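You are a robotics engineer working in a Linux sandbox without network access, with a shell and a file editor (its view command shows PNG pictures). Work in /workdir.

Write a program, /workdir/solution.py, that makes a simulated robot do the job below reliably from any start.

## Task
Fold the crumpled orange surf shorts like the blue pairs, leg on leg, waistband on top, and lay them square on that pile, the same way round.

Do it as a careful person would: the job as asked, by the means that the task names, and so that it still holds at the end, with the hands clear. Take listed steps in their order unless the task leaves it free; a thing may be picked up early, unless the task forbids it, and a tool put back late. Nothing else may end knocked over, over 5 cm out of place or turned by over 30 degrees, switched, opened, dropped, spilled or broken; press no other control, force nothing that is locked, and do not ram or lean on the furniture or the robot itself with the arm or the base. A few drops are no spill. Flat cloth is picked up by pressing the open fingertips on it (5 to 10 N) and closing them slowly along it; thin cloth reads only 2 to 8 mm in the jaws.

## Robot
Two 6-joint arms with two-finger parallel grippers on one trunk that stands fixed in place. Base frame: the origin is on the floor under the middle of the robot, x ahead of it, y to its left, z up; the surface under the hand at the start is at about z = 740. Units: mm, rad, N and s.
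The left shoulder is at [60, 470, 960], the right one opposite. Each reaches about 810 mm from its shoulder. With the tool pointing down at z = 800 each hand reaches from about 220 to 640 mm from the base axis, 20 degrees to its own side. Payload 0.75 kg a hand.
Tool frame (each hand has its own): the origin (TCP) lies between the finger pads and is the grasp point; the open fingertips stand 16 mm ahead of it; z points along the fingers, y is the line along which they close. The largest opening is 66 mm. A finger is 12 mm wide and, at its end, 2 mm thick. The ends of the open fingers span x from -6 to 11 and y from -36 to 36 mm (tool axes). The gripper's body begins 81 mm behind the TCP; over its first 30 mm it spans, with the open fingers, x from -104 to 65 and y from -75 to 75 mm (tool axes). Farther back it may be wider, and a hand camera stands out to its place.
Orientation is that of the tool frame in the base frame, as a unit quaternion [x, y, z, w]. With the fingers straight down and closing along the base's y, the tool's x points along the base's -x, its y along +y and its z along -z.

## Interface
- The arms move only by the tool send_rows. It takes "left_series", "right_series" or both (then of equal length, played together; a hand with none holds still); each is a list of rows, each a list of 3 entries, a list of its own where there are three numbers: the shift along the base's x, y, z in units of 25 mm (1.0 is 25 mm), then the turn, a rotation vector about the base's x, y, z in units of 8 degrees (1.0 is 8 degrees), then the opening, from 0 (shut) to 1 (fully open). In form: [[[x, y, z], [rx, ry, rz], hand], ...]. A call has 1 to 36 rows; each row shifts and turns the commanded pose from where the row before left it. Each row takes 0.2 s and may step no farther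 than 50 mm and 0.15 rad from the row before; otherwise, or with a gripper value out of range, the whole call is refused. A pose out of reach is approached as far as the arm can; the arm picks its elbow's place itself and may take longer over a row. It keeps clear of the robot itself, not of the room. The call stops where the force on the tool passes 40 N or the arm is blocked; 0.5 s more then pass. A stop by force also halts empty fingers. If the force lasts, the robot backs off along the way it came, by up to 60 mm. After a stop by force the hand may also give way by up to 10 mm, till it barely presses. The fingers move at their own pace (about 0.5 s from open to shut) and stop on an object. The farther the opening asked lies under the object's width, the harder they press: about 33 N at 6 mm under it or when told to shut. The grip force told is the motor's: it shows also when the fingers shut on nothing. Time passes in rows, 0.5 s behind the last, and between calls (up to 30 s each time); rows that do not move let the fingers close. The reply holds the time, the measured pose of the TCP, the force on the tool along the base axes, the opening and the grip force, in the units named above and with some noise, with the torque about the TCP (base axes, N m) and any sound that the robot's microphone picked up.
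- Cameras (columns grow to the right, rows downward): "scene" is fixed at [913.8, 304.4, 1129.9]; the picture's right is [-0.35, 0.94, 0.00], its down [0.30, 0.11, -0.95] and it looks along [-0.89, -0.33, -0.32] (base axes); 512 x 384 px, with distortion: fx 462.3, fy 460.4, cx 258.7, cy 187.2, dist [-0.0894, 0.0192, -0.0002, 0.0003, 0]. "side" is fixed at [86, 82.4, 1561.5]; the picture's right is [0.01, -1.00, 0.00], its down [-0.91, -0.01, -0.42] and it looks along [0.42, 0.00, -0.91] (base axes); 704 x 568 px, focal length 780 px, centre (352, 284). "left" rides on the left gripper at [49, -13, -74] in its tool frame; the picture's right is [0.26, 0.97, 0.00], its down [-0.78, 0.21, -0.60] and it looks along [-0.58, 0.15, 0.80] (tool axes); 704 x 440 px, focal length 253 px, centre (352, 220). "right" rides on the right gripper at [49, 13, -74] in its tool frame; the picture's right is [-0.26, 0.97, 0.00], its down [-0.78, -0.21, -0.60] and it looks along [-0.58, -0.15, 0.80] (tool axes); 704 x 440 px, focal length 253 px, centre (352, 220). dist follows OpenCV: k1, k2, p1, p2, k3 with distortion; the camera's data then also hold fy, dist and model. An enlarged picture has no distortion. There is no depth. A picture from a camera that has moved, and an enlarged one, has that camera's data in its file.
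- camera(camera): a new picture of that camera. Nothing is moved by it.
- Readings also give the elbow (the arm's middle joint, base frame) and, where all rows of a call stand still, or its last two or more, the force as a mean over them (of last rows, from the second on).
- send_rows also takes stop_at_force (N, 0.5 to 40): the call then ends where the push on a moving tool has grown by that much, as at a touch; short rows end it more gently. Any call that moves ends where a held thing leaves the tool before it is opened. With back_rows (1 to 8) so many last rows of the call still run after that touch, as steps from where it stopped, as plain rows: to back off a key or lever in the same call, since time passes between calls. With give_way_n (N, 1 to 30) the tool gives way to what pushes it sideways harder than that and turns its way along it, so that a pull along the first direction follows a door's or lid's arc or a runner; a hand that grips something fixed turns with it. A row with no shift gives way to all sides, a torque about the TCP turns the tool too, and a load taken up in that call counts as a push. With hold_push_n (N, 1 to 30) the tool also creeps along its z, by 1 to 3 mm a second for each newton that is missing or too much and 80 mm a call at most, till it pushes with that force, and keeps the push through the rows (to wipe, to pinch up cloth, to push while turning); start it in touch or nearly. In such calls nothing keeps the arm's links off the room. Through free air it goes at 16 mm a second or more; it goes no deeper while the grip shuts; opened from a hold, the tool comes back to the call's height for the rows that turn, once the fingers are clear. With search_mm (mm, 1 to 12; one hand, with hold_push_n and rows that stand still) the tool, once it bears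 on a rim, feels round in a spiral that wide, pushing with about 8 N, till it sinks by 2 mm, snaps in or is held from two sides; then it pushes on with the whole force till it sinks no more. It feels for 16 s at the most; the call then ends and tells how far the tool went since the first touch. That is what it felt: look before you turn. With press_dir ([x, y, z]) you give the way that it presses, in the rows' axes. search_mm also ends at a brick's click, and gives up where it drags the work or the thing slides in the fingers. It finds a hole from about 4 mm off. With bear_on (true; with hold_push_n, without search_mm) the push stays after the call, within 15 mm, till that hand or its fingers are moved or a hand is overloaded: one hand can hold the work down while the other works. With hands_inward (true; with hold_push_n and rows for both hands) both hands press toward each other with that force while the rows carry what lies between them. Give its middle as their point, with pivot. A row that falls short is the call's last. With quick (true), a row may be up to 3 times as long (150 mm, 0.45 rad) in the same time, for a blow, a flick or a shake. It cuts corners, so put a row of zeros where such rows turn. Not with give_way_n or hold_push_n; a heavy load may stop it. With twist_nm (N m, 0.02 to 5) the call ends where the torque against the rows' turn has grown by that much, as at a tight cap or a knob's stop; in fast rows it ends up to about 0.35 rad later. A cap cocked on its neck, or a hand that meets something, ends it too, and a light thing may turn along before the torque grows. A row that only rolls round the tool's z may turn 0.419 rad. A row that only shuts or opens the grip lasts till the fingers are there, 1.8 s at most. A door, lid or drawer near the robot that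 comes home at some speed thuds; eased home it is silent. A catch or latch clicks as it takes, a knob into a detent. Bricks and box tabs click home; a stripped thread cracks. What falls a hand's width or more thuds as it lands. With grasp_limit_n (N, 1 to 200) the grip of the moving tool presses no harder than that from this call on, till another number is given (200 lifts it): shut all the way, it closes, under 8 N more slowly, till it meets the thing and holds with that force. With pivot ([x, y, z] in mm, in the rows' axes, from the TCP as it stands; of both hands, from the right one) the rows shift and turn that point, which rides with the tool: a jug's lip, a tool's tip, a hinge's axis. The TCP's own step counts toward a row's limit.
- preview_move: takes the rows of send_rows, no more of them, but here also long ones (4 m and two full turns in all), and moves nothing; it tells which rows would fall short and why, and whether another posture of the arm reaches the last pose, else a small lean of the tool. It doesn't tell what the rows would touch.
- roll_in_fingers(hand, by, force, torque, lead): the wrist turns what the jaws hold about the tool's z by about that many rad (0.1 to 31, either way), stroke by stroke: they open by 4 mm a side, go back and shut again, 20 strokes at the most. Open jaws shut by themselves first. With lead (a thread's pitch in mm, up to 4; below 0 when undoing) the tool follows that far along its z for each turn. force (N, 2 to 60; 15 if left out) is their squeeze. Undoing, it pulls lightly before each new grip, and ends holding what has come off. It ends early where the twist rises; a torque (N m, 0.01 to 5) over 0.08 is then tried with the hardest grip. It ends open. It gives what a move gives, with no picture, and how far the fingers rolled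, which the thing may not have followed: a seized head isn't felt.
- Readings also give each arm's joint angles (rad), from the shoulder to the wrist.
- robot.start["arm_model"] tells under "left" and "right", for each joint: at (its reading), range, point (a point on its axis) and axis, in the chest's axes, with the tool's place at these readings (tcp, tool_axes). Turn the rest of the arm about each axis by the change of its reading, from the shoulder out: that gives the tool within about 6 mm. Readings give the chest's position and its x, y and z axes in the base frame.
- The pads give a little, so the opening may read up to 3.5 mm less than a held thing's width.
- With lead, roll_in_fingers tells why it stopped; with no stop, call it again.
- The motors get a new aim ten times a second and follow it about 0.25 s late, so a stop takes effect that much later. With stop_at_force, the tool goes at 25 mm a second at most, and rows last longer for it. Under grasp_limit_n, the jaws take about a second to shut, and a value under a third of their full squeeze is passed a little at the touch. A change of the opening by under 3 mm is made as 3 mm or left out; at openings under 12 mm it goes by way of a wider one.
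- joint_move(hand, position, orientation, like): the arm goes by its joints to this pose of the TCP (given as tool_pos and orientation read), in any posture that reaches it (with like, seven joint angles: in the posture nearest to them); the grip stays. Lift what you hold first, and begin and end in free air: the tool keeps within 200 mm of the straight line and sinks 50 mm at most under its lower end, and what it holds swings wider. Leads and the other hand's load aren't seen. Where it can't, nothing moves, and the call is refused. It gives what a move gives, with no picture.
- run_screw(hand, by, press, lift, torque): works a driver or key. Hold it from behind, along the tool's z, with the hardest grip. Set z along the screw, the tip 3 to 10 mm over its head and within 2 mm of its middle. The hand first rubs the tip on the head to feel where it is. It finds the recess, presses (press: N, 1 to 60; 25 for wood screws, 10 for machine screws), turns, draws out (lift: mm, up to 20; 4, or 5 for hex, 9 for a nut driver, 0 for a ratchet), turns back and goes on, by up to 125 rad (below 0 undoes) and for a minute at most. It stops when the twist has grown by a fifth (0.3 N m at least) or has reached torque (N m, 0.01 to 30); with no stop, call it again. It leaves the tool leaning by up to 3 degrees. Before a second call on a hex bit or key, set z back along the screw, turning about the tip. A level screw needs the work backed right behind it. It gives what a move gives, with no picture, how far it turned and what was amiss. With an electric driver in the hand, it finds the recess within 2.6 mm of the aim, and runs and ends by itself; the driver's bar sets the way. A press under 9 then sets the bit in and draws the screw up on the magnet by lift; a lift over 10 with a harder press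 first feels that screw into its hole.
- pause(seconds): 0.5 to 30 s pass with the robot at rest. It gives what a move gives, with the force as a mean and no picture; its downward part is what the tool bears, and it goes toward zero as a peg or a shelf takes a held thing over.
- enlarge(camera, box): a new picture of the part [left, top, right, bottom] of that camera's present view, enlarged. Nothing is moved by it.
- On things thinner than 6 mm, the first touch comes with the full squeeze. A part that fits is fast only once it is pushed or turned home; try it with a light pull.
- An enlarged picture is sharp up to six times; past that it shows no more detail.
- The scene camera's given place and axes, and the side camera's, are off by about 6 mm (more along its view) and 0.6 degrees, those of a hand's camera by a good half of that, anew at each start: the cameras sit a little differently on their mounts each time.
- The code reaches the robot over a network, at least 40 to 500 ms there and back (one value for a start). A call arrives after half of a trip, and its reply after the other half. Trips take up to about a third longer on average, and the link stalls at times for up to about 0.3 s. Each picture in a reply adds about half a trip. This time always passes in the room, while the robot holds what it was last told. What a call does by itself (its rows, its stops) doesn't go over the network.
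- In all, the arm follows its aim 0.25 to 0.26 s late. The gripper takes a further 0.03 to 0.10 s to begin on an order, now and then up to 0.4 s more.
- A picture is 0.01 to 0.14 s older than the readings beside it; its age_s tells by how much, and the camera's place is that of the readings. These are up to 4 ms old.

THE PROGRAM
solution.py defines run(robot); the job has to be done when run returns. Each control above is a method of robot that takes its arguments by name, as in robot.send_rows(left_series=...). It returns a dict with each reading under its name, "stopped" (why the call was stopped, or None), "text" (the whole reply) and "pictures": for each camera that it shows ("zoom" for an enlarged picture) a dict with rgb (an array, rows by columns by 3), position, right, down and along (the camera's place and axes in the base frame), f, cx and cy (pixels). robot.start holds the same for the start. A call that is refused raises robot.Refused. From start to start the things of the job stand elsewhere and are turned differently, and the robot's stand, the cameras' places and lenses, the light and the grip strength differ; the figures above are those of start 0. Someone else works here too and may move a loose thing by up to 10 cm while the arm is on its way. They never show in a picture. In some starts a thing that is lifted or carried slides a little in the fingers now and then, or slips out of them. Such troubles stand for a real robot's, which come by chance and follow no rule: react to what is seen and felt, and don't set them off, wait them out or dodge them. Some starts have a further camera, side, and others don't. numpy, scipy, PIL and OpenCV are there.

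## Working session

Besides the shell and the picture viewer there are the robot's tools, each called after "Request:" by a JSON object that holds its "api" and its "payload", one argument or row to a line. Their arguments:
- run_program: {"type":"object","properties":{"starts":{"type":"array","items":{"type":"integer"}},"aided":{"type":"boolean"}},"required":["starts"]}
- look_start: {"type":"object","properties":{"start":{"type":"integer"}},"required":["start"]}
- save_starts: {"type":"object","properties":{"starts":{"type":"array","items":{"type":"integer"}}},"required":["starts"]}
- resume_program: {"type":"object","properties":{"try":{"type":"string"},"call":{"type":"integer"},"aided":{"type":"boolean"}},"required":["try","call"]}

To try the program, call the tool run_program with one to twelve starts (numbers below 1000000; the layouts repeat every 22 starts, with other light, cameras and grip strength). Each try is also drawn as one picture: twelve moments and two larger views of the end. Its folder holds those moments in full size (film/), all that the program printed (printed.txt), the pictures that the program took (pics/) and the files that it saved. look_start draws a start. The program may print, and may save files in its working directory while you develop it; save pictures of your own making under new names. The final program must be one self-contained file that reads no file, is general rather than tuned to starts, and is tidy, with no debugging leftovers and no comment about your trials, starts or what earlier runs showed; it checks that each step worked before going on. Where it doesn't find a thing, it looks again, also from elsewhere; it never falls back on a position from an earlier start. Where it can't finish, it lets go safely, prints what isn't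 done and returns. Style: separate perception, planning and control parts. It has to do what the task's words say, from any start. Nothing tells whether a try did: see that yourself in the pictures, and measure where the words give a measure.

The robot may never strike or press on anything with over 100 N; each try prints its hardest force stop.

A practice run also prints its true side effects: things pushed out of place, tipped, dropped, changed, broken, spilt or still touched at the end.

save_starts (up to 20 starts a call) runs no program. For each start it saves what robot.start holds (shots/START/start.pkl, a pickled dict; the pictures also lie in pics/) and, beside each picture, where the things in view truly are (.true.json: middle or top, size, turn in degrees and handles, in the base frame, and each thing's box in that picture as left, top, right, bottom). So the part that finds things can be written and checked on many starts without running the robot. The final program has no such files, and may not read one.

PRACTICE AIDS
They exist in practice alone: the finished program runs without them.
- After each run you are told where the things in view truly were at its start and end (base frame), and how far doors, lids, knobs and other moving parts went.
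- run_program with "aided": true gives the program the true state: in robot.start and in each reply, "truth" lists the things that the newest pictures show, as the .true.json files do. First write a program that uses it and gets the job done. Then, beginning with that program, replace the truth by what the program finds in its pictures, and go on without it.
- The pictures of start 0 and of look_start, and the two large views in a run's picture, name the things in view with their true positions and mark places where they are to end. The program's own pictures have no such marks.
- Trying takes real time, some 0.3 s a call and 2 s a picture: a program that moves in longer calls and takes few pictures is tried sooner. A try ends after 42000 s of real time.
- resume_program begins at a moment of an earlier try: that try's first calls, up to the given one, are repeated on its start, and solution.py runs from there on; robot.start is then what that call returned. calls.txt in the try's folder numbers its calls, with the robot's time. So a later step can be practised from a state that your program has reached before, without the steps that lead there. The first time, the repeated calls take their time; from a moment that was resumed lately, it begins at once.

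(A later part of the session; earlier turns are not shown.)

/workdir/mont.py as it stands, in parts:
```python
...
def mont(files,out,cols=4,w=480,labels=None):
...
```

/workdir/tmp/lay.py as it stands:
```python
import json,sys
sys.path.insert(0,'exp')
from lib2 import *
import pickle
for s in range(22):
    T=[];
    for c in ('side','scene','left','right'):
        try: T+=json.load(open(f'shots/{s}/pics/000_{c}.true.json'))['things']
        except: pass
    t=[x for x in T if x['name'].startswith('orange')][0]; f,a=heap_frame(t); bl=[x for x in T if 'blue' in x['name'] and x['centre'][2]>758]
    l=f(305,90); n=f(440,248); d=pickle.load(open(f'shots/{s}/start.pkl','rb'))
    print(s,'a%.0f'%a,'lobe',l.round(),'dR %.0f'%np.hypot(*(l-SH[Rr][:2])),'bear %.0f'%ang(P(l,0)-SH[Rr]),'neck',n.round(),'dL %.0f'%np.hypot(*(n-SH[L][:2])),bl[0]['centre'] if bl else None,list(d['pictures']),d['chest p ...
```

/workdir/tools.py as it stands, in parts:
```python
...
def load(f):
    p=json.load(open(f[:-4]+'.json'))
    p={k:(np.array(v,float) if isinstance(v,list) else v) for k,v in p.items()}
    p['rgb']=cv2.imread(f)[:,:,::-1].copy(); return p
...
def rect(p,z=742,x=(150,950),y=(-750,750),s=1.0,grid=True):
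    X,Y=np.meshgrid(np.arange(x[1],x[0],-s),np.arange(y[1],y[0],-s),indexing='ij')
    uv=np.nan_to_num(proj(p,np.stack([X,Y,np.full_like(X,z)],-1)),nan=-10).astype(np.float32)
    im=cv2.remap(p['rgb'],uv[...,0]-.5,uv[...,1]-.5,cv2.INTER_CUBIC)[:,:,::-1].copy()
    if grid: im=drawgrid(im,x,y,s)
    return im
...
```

```bash
cd /workdir; ls runs | tr '\n' ' '; echo; ls runs/012_start7 runs/012_start7/pics | head -80; cat tools.py mont.py endv.py lg2.py rs.py; python tmp/lay.py
```

```text
002_start1 004_start0 005_start0 006_start0 006_start16 006_start21 006_start7 007_start0 007_start11 007_start12 007_start13 007_start14 007_start15 007_start16 007_start17 007_start19 007_start21 007_start3 007_start7 008_start0 008_start11 008_start12 008_start13 008_start14 008_start15 008_start16 008_start17 008_start19 008_start21 008_start3 008_start7 009_start0 009_start11 009_start12 009_start13 009_start14 009_start15 009_start16 009_start17 009_start19 009_start21 009_start3 009_start7 010_start0 010_start11 010_start12 010_start13 010_start14 010_start15 010_start16 010_start17 010_start19 010_start21 010_start3 010_start7 011_start0 011_start11 011_start12 011_start13 011_start14 011_start15 011_start16 011_start17 011_start19 011_start21 011_start3 011_start7 012_start7 013_start0 013_start12 013_start13 013_start14 013_start16 013_start19 013_start2 013_start20 013_start21 013_start4 013_start7 013_start9 
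runs/012_start7:
calls.txt
film
film.png
log.jsonl
pics
printed.txt
solution.py

runs/012_start7/pics:
000_left.json
000_left.png
000_right.json
000_right.png
000_scene.json
000_scene.png
000_side.json
000_side.png
003_left.json
003_left.png
004_zoom.json
004_zoom.png
008_left.json
008_left.png
009_zoom.json
009_zoom.png
013_left.json
013_left.png
014_zoom.json
014_zoom.png
017_left.json
017_left.png
018_zoom.json
018_zoom.png
024_right.json
024_right.png
025_zoom.json
025_zoom.png
028_right.json
028_right.png
029_zoom.json
029_zoom.png
033_right.json
033_right.png
034_zoom.json
034_zoom.png
import numpy as np, cv2, json, glob, pickle
from mont import mont
np.set_printoptions(suppress=True,precision=1,linewidth=200)
def load(f):
    p=json.load(open(f[:-4]+'.json'))
    p={k:(np.array(v,float) if isinstance(v,list) else v) for k,v in p.items()}
    p['rgb']=cv2.imread(f)[:,:,::-1].copy(); return p
def proj(p,P):
    d=np.asarray(P,float)-p['position']; z=d@p['along']; z=np.where(z>1,z,np.nan); x=d@p['right']/z; y=d@p['down']/z
    if 'dist' in p:
        k=p['dist']; r=x*x+y*y; s=1+k[0]*r+k[1]*r*r; x,y=x*s,y*s
    return np.stack([p['cx']+p['f']*x,p['cy']+p.get('fy',p['f'])*y],-1)
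def rect(p,z=742,x=(150,950),y=(-750,750),s=1.0,grid=True):
    X,Y=np.meshgrid(np.arange(x[1],x[0],-s),np.arange(y[1],y[0],-s),indexing='ij')
    uv=np.nan_to_num(proj(p,np.stack([X,Y,np.full_like(X,z)],-1)),nan=-10).astype(np.float32)
    im=cv2.remap(p['rgb'],uv[...,0]-.5,uv[...,1]-.5,cv2.INTER_CUBIC)[:,:,::-1].copy()
    if grid: im=drawgrid(im,x,y,s)
    return im
def drawgrid(im,x,y,s):
    for gx in range(int(np.ceil(x[0]/100))*100,x[1],100):
        for gy in range(int(np.ceil(y[0]/100))*100,y[1],100):
            cv2.drawMarker(im,(int((y[1]-gy)/s),int((x[1]-gx)/s)),(255,255,255),cv2.MARKER_CROSS,5)
        cv2.putText(im,str(gx),(2,int((x[1]-gx)/s)+4),0,.4,(255,255,0),1)
    for gy in range(int(np.ceil(y[0]/100))*100,y[1],100): cv2.putText(im,str(gy),(int((y[1]-gy)/s)-12,im.shape[0]-4),0,.4,(255,255,0),1)
    return im
def ray(p,u,v):
    d=p['along']+p['right']*(u-p['cx'])/p['f']+p['down']*(v-p['cy'])/p.get('fy',p['f']); return d/np.linalg.norm(d)
def tri(*obs):
    A=np.zeros((3,3));b=np.zeros(3)
    for p,u,v in obs:
        d=ray(p,u,v); M=np.eye(3)-np.outer(d,d); A+=M; b+=M@p['position']
    x=np.linalg.solve(A,b); return x,[round(float(np.linalg.norm(np.cross(x-p['position'],ray(p,u,v)))),1) for p,u,v in obs]
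import sys,cv2,numpy as np
def mont(files,out,cols=4,w=480,labels=None):
    ims=[]
    for i,f in enumerate(files):
        im=cv2.imread(f) if isinstance(f,str) else f
        if im is None: im=np.zeros((100,100,3),np.uint8)
        im=cv2.resize(im,(w,int(im.shape[0]*w/im.shape[1])),interpolation=cv2.INTER_AREA)
        lab=labels[i] if labels else (f if isinstance(f,str) else str(i))
        cv2.putText(im,str(lab)[-40:],(4,14),0,0.45,(0,0,0),3);cv2.putText(im,str(lab)[-40:],(4,14),0,0.45,(255,255,255),1)
        ims.append(im)
    h=max(i.shape[0] for i in ims)
    rows=(len(ims)+cols-1)//cols
    o=np.zeros((rows*h,cols*w,3),np.uint8)
    for i,im in enumerate(ims): o[i//cols*h:i//cols*h+im.shape[0],i%cols*w:i%cols*w+w]=im
    cv2.imwrite(out,o)
if __name__=='__main__':
    mont(sys.argv[4:],sys.argv[1],int(sys.argv[2]),int(sys.argv[3]))
"""endv.py RUN starts: last right-hand picture, rectified on the pile, and last scene picture"""
import sys
from tools import *
ims=[];labs=[]
for s in sys.argv[2:]:
    R=f'runs/{sys.argv[1]}_start{s}'
    f=sorted(glob.glob(R+'/pics/*right.png'))[-1]; ims.append(rect(load(f),780,(220,680),(-640,-40),1.27)); labs.append(s)
    f=sorted(glob.glob(R+'/film/*.png'))[-1]; ims.append(cv2.resize(cv2.imread(f)[:,53:-53],ims[-1].shape[1::-1])); labs.append(s)
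mont(ims,'tmp/a2.png',4,ims[0].shape[1],labs)
"""lg2.py RUN start from to"""
import sys,json,numpy as np
from scipy.spatial.transform import Rotation as Rot
def tip(d,h): return np.array(d[h+'_tool_pos'])+16*Rot.from_quat(d[h+'_orientation']).as_matrix()[:,2]
I=lambda v:' '.join('%.0f'%x for x in v)
last=None
for l in open(f'runs/{sys.argv[1]}_start{sys.argv[2]}/log.jsonl'):
    d=json.loads(l); i=d['call']
    if not int(sys.argv[3])<=i<=int(sys.argv[4]): continue
    s=f"{i} {d['tag']} {d.get('time','')}"; show=False
    if 'left_tool_pos' in d and 'aim' in d:
        show=True
        for h in('left','right'): s+=f" | {I(tip(d,h))} aim {I(d['aim'][h][:6])} o{d[h+'_opening']} F {I(d[h+'_force'])}"
    t=[x for x in d.get('truth',[]) if x['name'].startswith('orange')]
    if t and t[0]['own_corners']+[t[0]['neck']]!=last: t=t[0]; last=t['own_corners']+[t['neck']]; show=True; s+=' || '+', '.join(n+' '+I(p) for n,p in zip(['O0','O1','W2','W3','N'],last))+' top %.0f'%t['top_z']
    if show: print(s)
"""rs.py RUN cols start[:i,j]... : rectified side pictures with the true corners"""
import sys
from tools import *
run=sys.argv[1]; cols=int(sys.argv[2]); ims=[];labs=[]
x,y,sc=(180,720),(-330,480),1.7
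for a in sys.argv[3:]:
    s,*sel=a.split(':'); R=f'runs/{run}_start{s}'; F=sorted(glob.glob(R+'/pics/*side.png'))[1:]
    T=[d for d in map(json.loads,open(R+'/log.jsonl')) if d['tag']=='cam side']
    for i in ([int(k) for k in sel[0].split(',')] if sel else range(len(F))):
        if i>=len(F): continue
        im=rect(load(F[i]),748,x,y,sc)
        for t in T[i].get('truth',[]):
            if t['name'].startswith('orange'):
                for nm,p in zip(['O0','O1','W2','W3','N'],t['own_corners']+[t['neck']]):
                    u=(int((y[1]-p[1])/sc),int((x[1]-p[0])/sc)); cv2.circle(im,u,3,(255,255,0),1); cv2.putText(im,nm,(u[0]+4,u[1]),0,.35,(255,255,0),1)
        ims.append(im); labs.append(s+' '+F[i][-12:-9])
mont(ims,'tmp/m1.png',cols,ims[0].shape[1],labs)
0 a0 lobe [305.  90.] dR 611 bear 66 neck [440. 248.] dL 440 [436.0, -410.0, 764.0] ['scene', 'right', 'left', 'side'] [0.2, 0.1, 960.0]
1 a-18 lobe [329.  86.] dR 618 bear 64 neck [505. 196.] dL 523 None ['scene', 'right', 'left', 'side'] [-0.2, -0.1, 960.0]
2 a-26 lobe [326. 148.] dR 673 bear 67 neck [516. 231.] dL 515 [436.0, -410.0, 764.0] ['scene', 'right', 'left', 'side'] [0.1, 0.2, 959.9]
3 a-16 lobe [332.  73.] dR 608 bear 63 neck [506. 188.] dL 528 [436.0, -360.0, 764.0] ['scene', 'right', 'left', 'side'] [0.0, -0.1, 959.9]
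4 a-28 lobe [376.  96.] dR 648 bear 61 neck [569. 173.] dL 589 [436.0, -410.0, 764.0] ['scene', 'right', 'left', 'side'] [-0.0, -0.1, 960.1]
5 a-6 lobe [340. -12.] dR 537 bear 59 neck [491. 131.] dL 549 [436.0, -410.0, 764.0] ['scene', 'right', 'left', 'side'] [-0.1, -0.1, 960.2]
6 a0 lobe [309.   6.] dR 537 bear 62 neck [444. 164.] dL 491 None ['scene', 'right', 'left', 'side'] [0.2, -0.2, 960.2]
7 a-2 lobe [349. -10.] dR 543 bear 58 neck [489. 143.] dL 540 [436.0, -410.0, 764.0] ['scene', 'right', 'left', 'side'] [0.1, 0.0, 960.1]
8 a-14 lobe [309.  96.] dR 619 bear 66 neck [479. 216.] dL 490 [436.0, -410.0, 764.0] ['scene', 'right', 'left', 'side'] [0.1, 0.1, 960.0]
9 a6 lobe [344. 112.] dR 648 bear 64 neck [461. 284.] dL 442 [436.0, -310.0, 764.0] ['scene', 'right', 'left', 'side'] [0.1, -0.0, 960.1]
10 a-13 lobe [322.  23.] dR 558 bear 62 neck [488. 147.] dL 536 None ['scene', 'right', 'left', 'side'] [-0.1, 0.1, 960.1]
11 a-18 lobe [327.  76.] dR 608 bear 64 neck [505. 183.] dL 529 [436.0, -410.0, 764.0] ['scene', 'right', 'left', 'side'] [0.1, -0.1, 960.1]
12 a-9 lobe [349.  -6.] dR 547 bear 58 neck [508. 128.] dL 564 [436.0, -410.0, 764.0] ['scene', 'right', 'left', 'side'] [-0.1, 0.2, 960.1]
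13 a-23 lobe [358. 160.] dR 697 bear 65 neck [545. 251.] dL 532 [486.0, -360.0, 764.0] ['scene', 'right', 'left', 'side'] [-0.2, 0.0, 959.9]
14 a-18 lobe [307. 145.] dR 663 bear 68 neck [484. 254.] dL 476 None ['scene', 'right', 'left', 'side'] [-0.0, -0.1, 960.0]
15 a-5 lobe [325.  51.] dR 585 bear 63 neck [473. 197.] dL 496 [436.0, -410.0, 764.0] ['scene', 'right', 'left', 'side'] [0.1, 0.1, 960.0]
16 a7 lobe [322.  45.] dR 578 bear 63 neck [437. 218.] dL 454 [436.0, -410.0, 764.0] ['scene', 'right', 'left', 'side'] [0.0, 0.1, 959.8]
17 a-7 lobe [296. 111.] dR 627 bear 68 neck [449. 252.] dL 446 [436.0, -310.0, 764.0] ['scene', 'right', 'left', 'side'] [-0.1, -0.2, 959.9]
18 a-12 lobe [335.  20.] dR 562 bear 61 neck [500. 146.] dL 546 [436.0, -410.0, 764.0] ['scene', 'right', 'left', 'side'] [0.0, -0.0, 960.0]
19 a4 lobe [317. 157.] dR 678 bear 68 neck [440. 324.] dL 407 [436.0, -310.0, 764.0] ['scene', 'right', 'left', 'side'] [0.2, 0.0, 959.8]
20 a-19 lobe [310. 221.] dR 735 bear 70 neck [489. 327.] dL 452 [436.0, -310.0, 764.0] ['scene', 'right', 'left', 'side'] [-0.0, 0.1, 959.8]
21 a-24 lobe [343. 107.] dR 642 bear 64 neck [530. 197.] dL 543 [436.0, -360.0, 764.0] ['scene', 'right', 'left', 'side'] [-0.1, -0.1, 960.1]
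```

View /workdir/start0/pics/000_side.png

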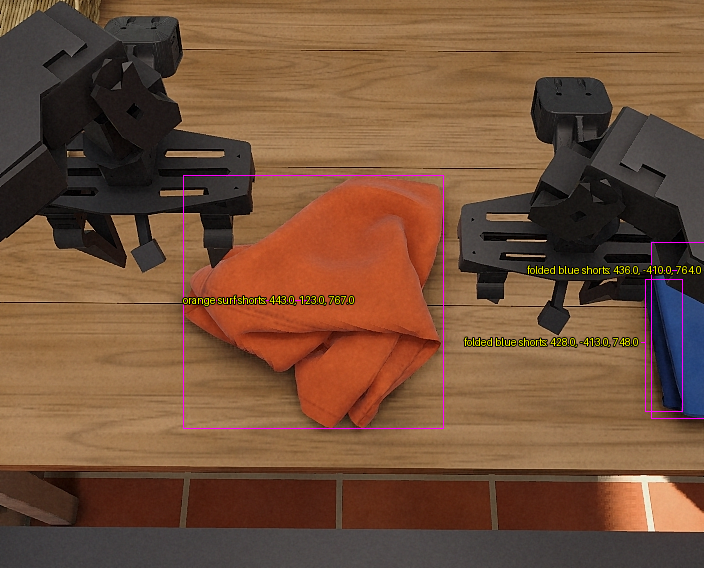

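```bash
cd /workdir; python mont.py tmp/m1.png 2 800 runs/012_start7/pics/{004,009,014,018}_zoom.png; python endv.py 011 3 7 15 0; cat runs/012_start7/printed.txt | head -30
```

```text
left [375.2  44.2]
left [359.8  78.7]
left [336.4 101.5]
  PLAN  left reach 541 q4 -97.0 -3.0 q5 24.0 77.0 q6 -169.0 7.0
left [382.9 194.5]
right [373.9  99.1]
right [293.2  76. ]
right [257.1  97.6]
```

View /workdir/tmp/m1.png

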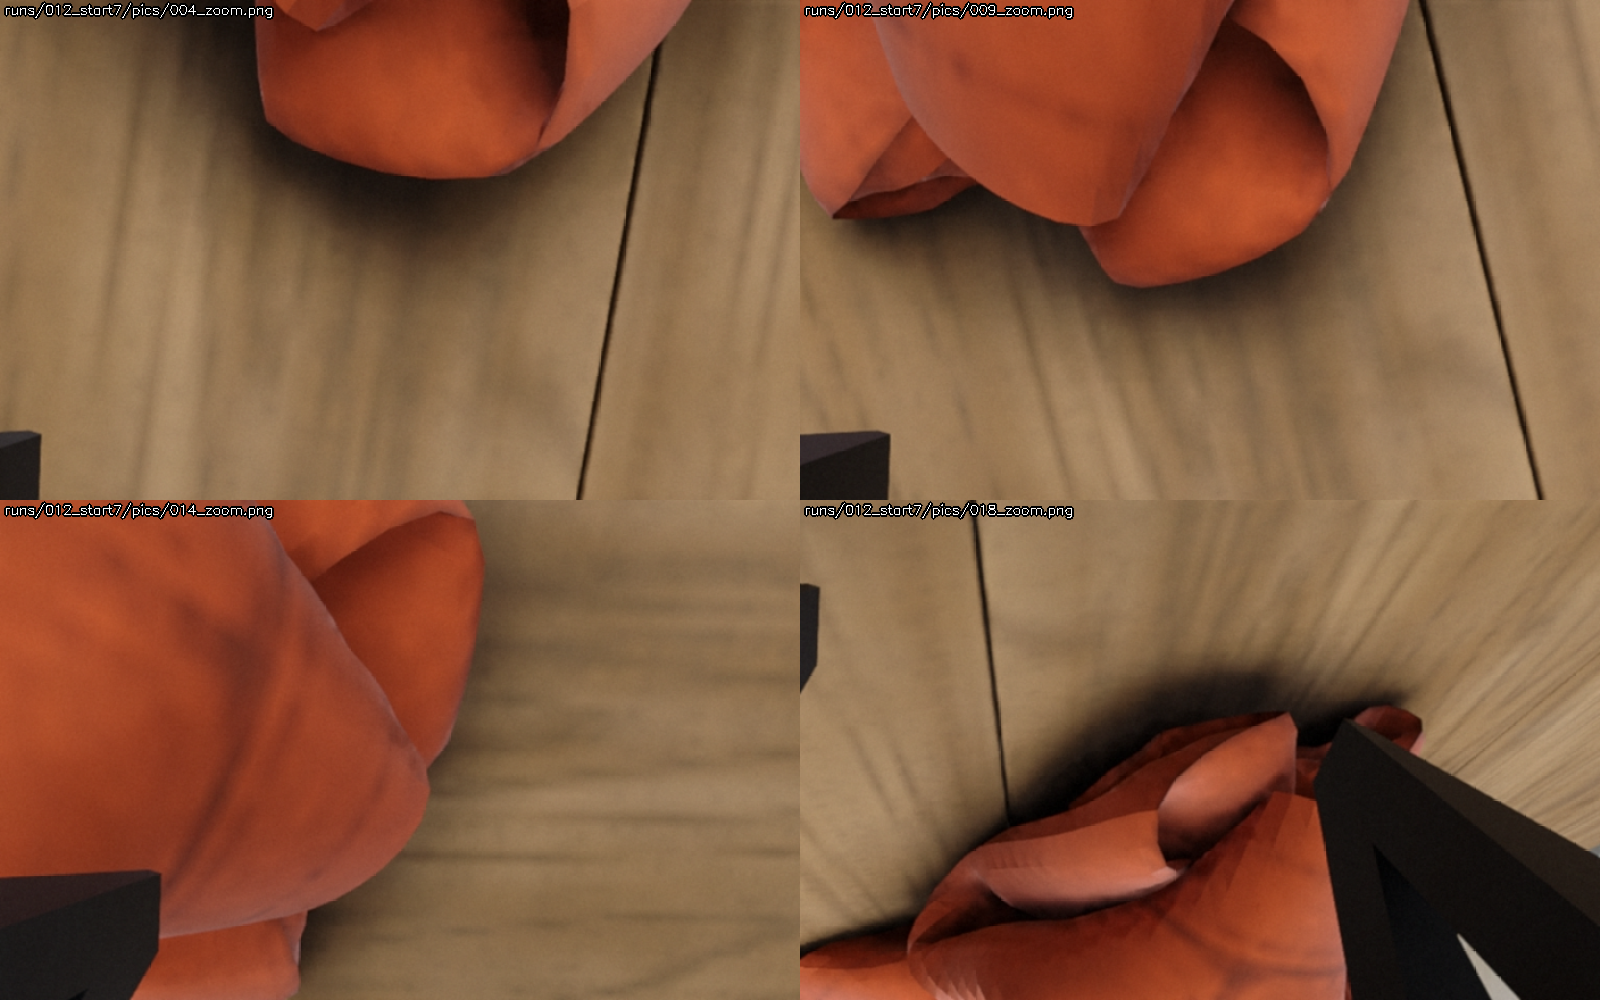

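View /workdir/tmp/a2.png

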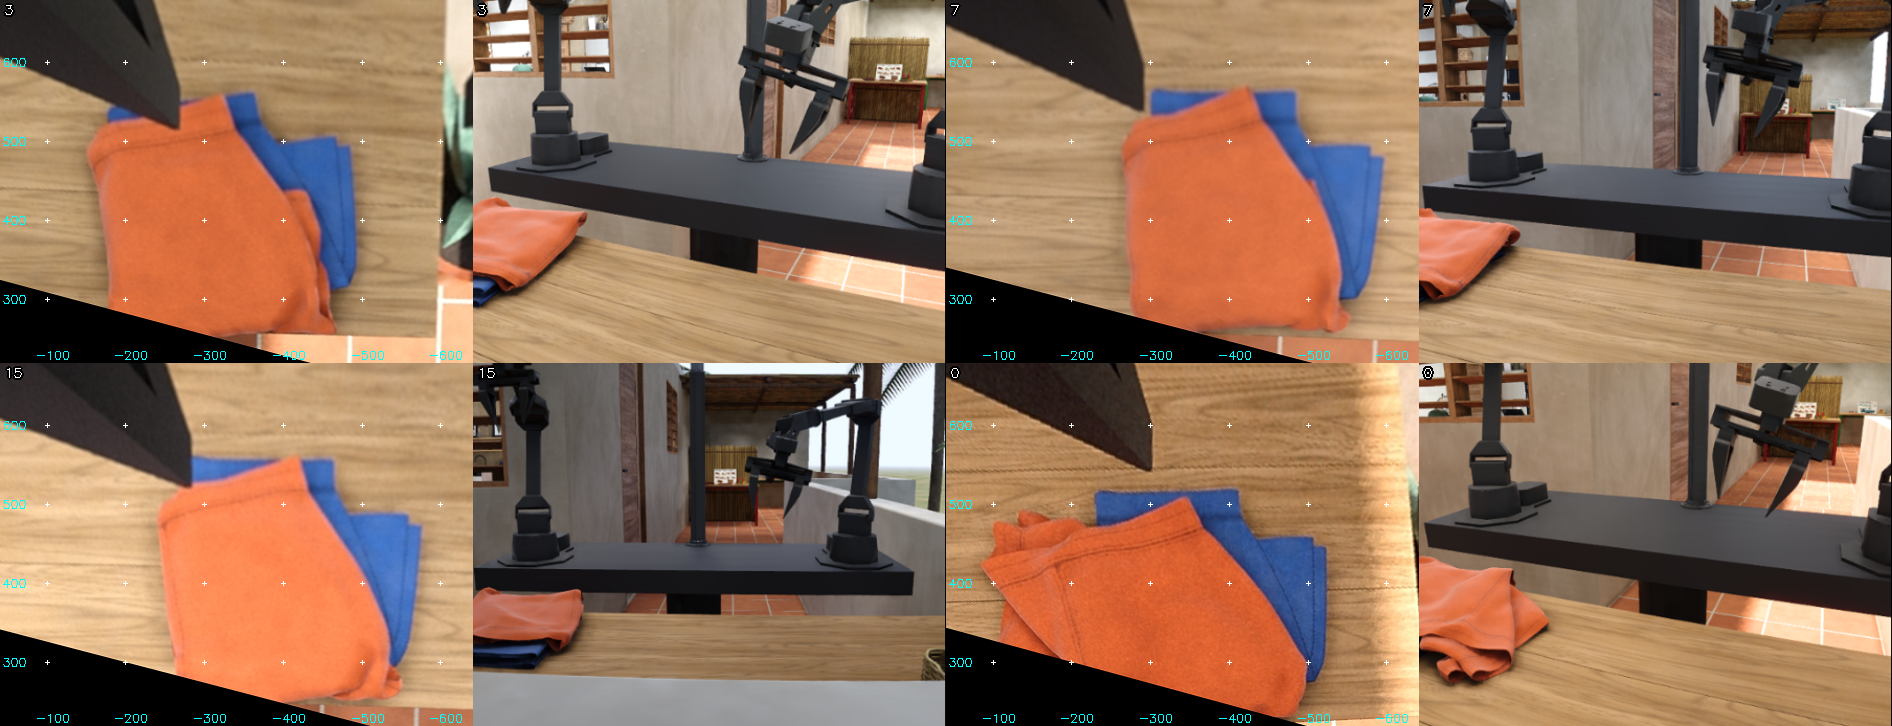

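```bash
cd /workdir; ls runs/011_start7/pics | grep png | tr '\n' ' '; python - <<'E'
from tools import *
ims=[];labs=[]
for s in (3,7,15):
    R=f'runs/011_start{s}'; F=sorted(glob.glob(R+'/pics/*side.png'))[1:]
    print(F)
    for f in F[:2]:
        ims.append(rect(load(f),748,(200,680),(-330,330),1.1)); labs.append(f[5:])
mont(ims,'tmp/m1.png',3,600,labs)
E
cat runs/011_start7/printed.txt
```

```text
000_left.png 000_right.png 000_scene.png 000_side.png 002_left.png 003_right.png 005_left.png 006_right.png 013_left.png 014_side.png 017_left.png 018_right.png 020_left.png 021_right.png 026_scene.png 027_side.png 032_side.png 033_scene.png 034_right.png ['runs/011_start3/pics/014_side.png', 'runs/011_start3/pics/026_side.png', 'runs/011_start3/pics/032_side.png']
['runs/011_start7/pics/014_side.png', 'runs/011_start7/pics/027_side.png', 'runs/011_start7/pics/032_side.png']
['runs/011_start15/pics/014_side.png', 'runs/011_start15/pics/026_side.png', 'runs/011_start15/pics/031_side.png']
variant 4; shut 6.5 [7.3, 4.4]; [4.0, 4.1]; dO 31 dW 8; fold [286. -17.] [554. -17.]; shut 26.2 [8.2, 6.9]; th 26 c [ 303.1 -256.4]; [3.3, 4.4]; END 40.8
```

View /workdir/tmp/m1.png

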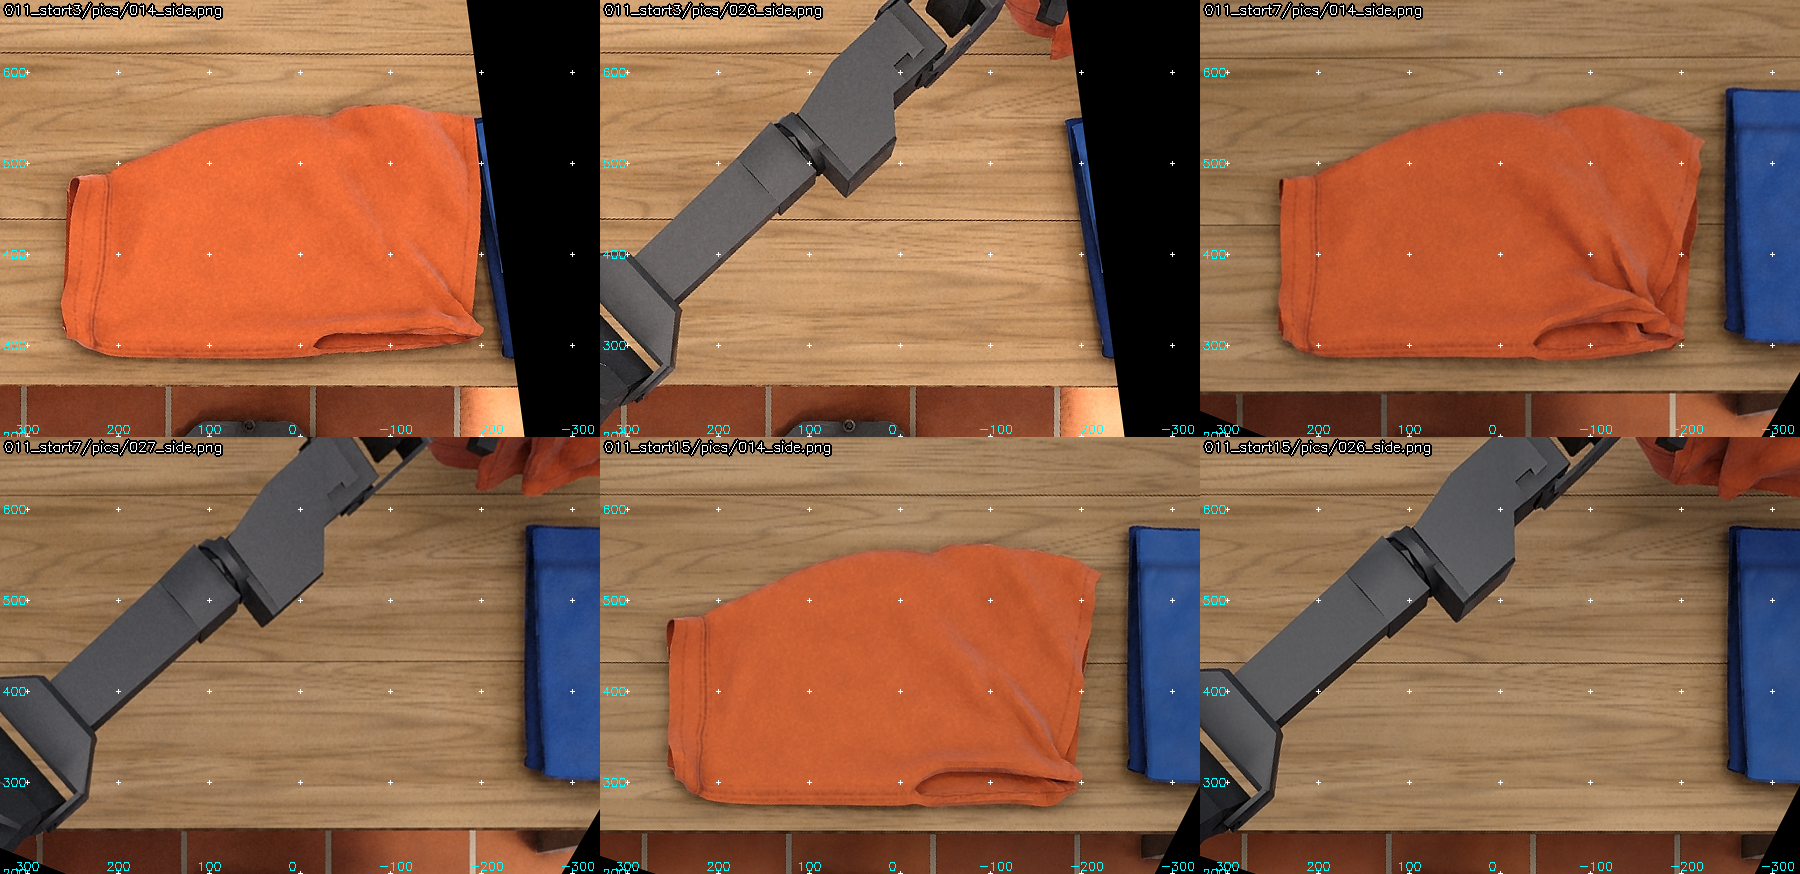

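```bash
cd /workdir; cat exp/e7.py | tail -60; for s in 3 7 15; do cat runs/011_start$s/printed.txt; echo; done; ls runs/011_start7/film
```

```text
def aimed(h,p,t,yaw):
    d=np.array(t,float)-p; b=ang(np.array(p)-SH[h]); v=np.degrees(np.arctan2(np.hypot(*d[:2]),-d[2]))*hd(ang(d)); return pose(p,yaw,v@hd(b),v@hd(b+90),1)
LOOKL=aimed(L,[320,400,1200],[365,150,740],-8)
def proj(p,X):
    d=X-np.array(p['position']); z=d@np.array(p['along']); return np.stack([p['cx']+p['f']*(d@np.array(p['right']))/z,p['cy']+p['f']*(d@np.array(p['down']))/z],-1)
GX,GY=np.meshgrid(np.arange(200,900,2.),np.arange(-400,600,2.),indexing='ij')
def cloth(pic,edge):
    uv=proj(pic,np.stack([GX,GY,GX*0+748],-1)).astype(np.float32)
    im=cv2.GaussianBlur(cv2.remap(np.asarray(pic['rgb']),uv[...,0]-.5,uv[...,1]-.5,cv2.INTER_LINEAR),(3,3),0).astype(float)
    m=(im[...,1]<.56*im[...,0])&(im[...,0]>50)&(GX>edge+8)
    m=cv2.morphologyEx(m.astype(np.uint8),cv2.MORPH_OPEN,np.ones((3,3),np.uint8))
    n,lab,st,_=cv2.connectedComponentsWithStats(m); m=lab==1+np.argmax(st[1:,4]); return GX[m],GY[m]
def grab(b,G,cam=False,n=4,tag='shut',go=True):
    def at(dz,s=0,back=0):
        o={}
        for h,g in G.items():
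            q=g['q'].copy(); op=g.get('op',1)*(1-s); q[6]=op
            q[2]+=dz; q[:2]+=np.array(g.get('shift',[0,0]))[:2]*s; q[:3]-=rot(h,q)[:,0]*back+(rot(h,q)[:,2]+[0,0,1])*max(dz-35,0); o[h]=q
        return o
    if go: b.path([(1,{h:np.r_[q[:2],900,q[3:6],1] for h,q in at(90,0,25).items()})]+[(1,at(90,0,25))]*cam,'go',quick=True,reach=596)
    if cam: b.cam(*G); b.path([(2,at(38))],'hover',reach=596); b.cam(*G)
    b.path([(2,at(38))]*(not cam)+[(2,at(12)),(2,at(0))]+[(1,at(2*(i%2==0),(i+1)/n)) for i in range(n)]+[(1,at(2*(n%2==0),1)),(1,at(6,1))],tag,reach=599)
    print(tag,b.last['time'],[b.last[h+'_opening'] for h in G],end='; ')
def up(b,dz=110): return (4,{h:b.rel(h,[0,0,dz]) for h in SH})
def pairing(b):
    c=np.array(b.tr['own_corners']); print('dO %.0f dW %.0f'%(np.linalg.norm(c[0]-c[1]),np.linalg.norm((c[2]-c[3])[:2])),end='; ')
def r1(b,f,a,edge,ym):
    G={L:dict(q=level(L,P(f(440,254),742),a-12,590)),Rr:dict(q=level(Rr,P(f(308,88),732),a+15,590))}
    grab(b,G,cam=True); t=lambda x,z:two([edge+x,ym,z],90,398,-10,85)
    b.path([up(b),(1,t(320,1160)),(3,t(410,1090)),(3,t(375,990)),(7,t(135,815)),(4,t(62,756))],'lay'); print([b.last[h+'_opening'] for h in SH],end='; ')
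    b.release([L,Rr],op=.6); b.path([(1,{L:LOOKL,Rr:pose([330,-330,980],60,g=1)})],'look',quick=True); b.cam(L); return b.cam('side')
def cross(b,pic,edge,tech):
    x,y=cloth(pic,edge); x0=np.percentile(x,2); top=y[(x>x0+50)&(x<x0+140)].max()-3; k=top-258; s=x[np.abs(y-k)<4]; C=np.array([s.min(),k,0]); H=np.array([s.max(),k,0]); print('fold',C[:2],H[:2],end='; ')
    def hip(tech):
        q=level(Rr,P(H-[22,0,0],730),92,590); d=hd(q[3]-90); q[:2]=(H-d*22)[:2]; return dict(q=q,shift=d*[0,-24,18][tech])
    grab(b,{L:dict(q=level(L,P(C+[12,0,0],730),90),op=.7),Rr:hip(tech)},cam=True)
    if b.last['right_opening']<5:
        g=hip((tech+1)%3); b.path([(2,{Rr:b.rel(Rr,[0,0,4],.7)}),(2,{Rr:b.rel(Rr,[0,0,40],1)})],'open',reach=596); g['q'][2]-=6; grab(b,{Rr:g},go=False,tag='again')
    return H[0]-C[0]
def place(b,width,mode):
    d=width-42; yr=b.q[Rr][3]-90; m=(b.q[L][:3]+b.q[Rr][:3])/2; c=np.array(b.blue['centre'])+[-139+10,158-16,0]
    r=np.linalg.norm((c-SH[L])[:2]); c[:2]=SH[L][:2]+(c-SH[L])[:2]*min(1,766/r)
    prof=[(340,1075),(290,1025),(150,900),(35,815),(0,798)]
    th=next(t for t in range(0,40) if all(wrist(L,within(L,pose(P(c+hd(t)*s,z),0),594))<=596 for s,z in prof)); print('th',th,'c',c[:2],end='; ')
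    psi=[[0]*5,[th]*5,[th,th*.9,th*.5,th*.15,0],[-8,-8,-8,-4,0]][mode]
    at=lambda i,p:two(P(c+hd(th)*prof[i][0]-hd(p+90)*d/2,prof[i][1]),p+90,d,0,yr,mr=10)
    b.path([(5,two(P(m,890),180,d,0,yr)),(4,two(P(m+[10,-10,0],1065),172,d,0,yr)),(8,at(0,psi[0])),(3,{})],'carry',reach=596); b.cam('scene','side'); print([b.last[h+'_opening'] for h in SH],end='; ')
    b.path([(3,at(1,psi[1])),(5,at(2,psi[2])),(5,at(3,psi[3])),(2,at(4,psi[4]))]+[(4,at(4,0))]*(psi[4]!=0),'lay',reach=598)
    b.path([(2,{Rr:b.rel(Rr,[0,-8,-12]),L:b.rel(L,[0,0,0],.35)}),(2,{L:b.rel(L,[-15,50,25],.35),Rr:b.rel(Rr,[0,-12,-6],.5)}),(2,{L:b.rel(L,[-20,130,80],.35),Rr:b.rel(Rr,[0,-25,60],.5)})],'rel',reach=598)
    b.path([(1,{L:pose([330,200,1000],0,20,g=1),Rr:aimed(Rr,[300,b.blue['centre'][1],1200],np.array(b.blue['centre'])-[95,0,0],0)}),(1,{})],'look',quick=True); b.cam('side','scene',Rr)
    print('END',b.last['time'])
def run(robot):
    b=Bot(robot); f,a=heap_frame(b.tr); k=variant(robot); print('variant',k,end='; ')
    if b.blue is None: b.cam('scene')
    b.blue=b.blue or {'centre':[436,-410,764]}; edge=b.blue['centre'][0]-181
    pic=r1(b,f,a,edge,max(20,b.blue['centre'][1]+158+228)); pairing(b)
    place(b,cross(b,pic,edge,k%3),k%4)
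variant 3; shut 6.0 [7.6, 4.5]; [7.3, 4.2]; dO 46 dW 13; fold [288.   1.] [552.   1.]; shut 24.0 [7.3, 7.3]; th 21 c [ 299. -225.]; [3.9, 3.9]; !rel t=36.1 left (row 1: the arm is stretched; short by 0.0 mm and 0.052 rad); END 39.3

variant 4; shut 6.5 [7.3, 4.4]; [4.0, 4.1]; dO 31 dW 8; fold [286. -17.] [554. -17.]; shut 26.2 [8.2, 6.9]; th 26 c [ 303.1 -256.4]; [3.3, 4.4]; END 40.8

variant 7; shut 5.7 [6.2, 4.2]; [6.0, 3.8]; dO 26 dW 2; fold [276.  -7.] [554.  -7.]; shut 23.2 [5.6, 6.2]; th 26 c [ 303.1 -256.4]; [3.6, 4.4]; END 37.4

00_0s.png
01_6s.png
02_14s.png
03_14s.png
04_21s.png
05_26s.png
06_32s.png
07_33s.png
08_39s.png
09_39s.png
10_41s.png
11_42s.png
```

```bash
cd /workdir; python - <<'E'
from tools import *
ims=[];labs=[]
for s in (3,7,15):
    R=f'runs/011_start{s}'; f=sorted(glob.glob(R+'/pics/*scene.png'))[1]; ims.append(f); labs.append(f[5:])
    F=sorted(glob.glob(R+'/film/*.png'))
    for f in F[-4:-1]: ims.append(f); labs.append(f[5:])
mont(ims,'tmp/m1.png',4,480,labs)
E
```

```text
(no output)
```

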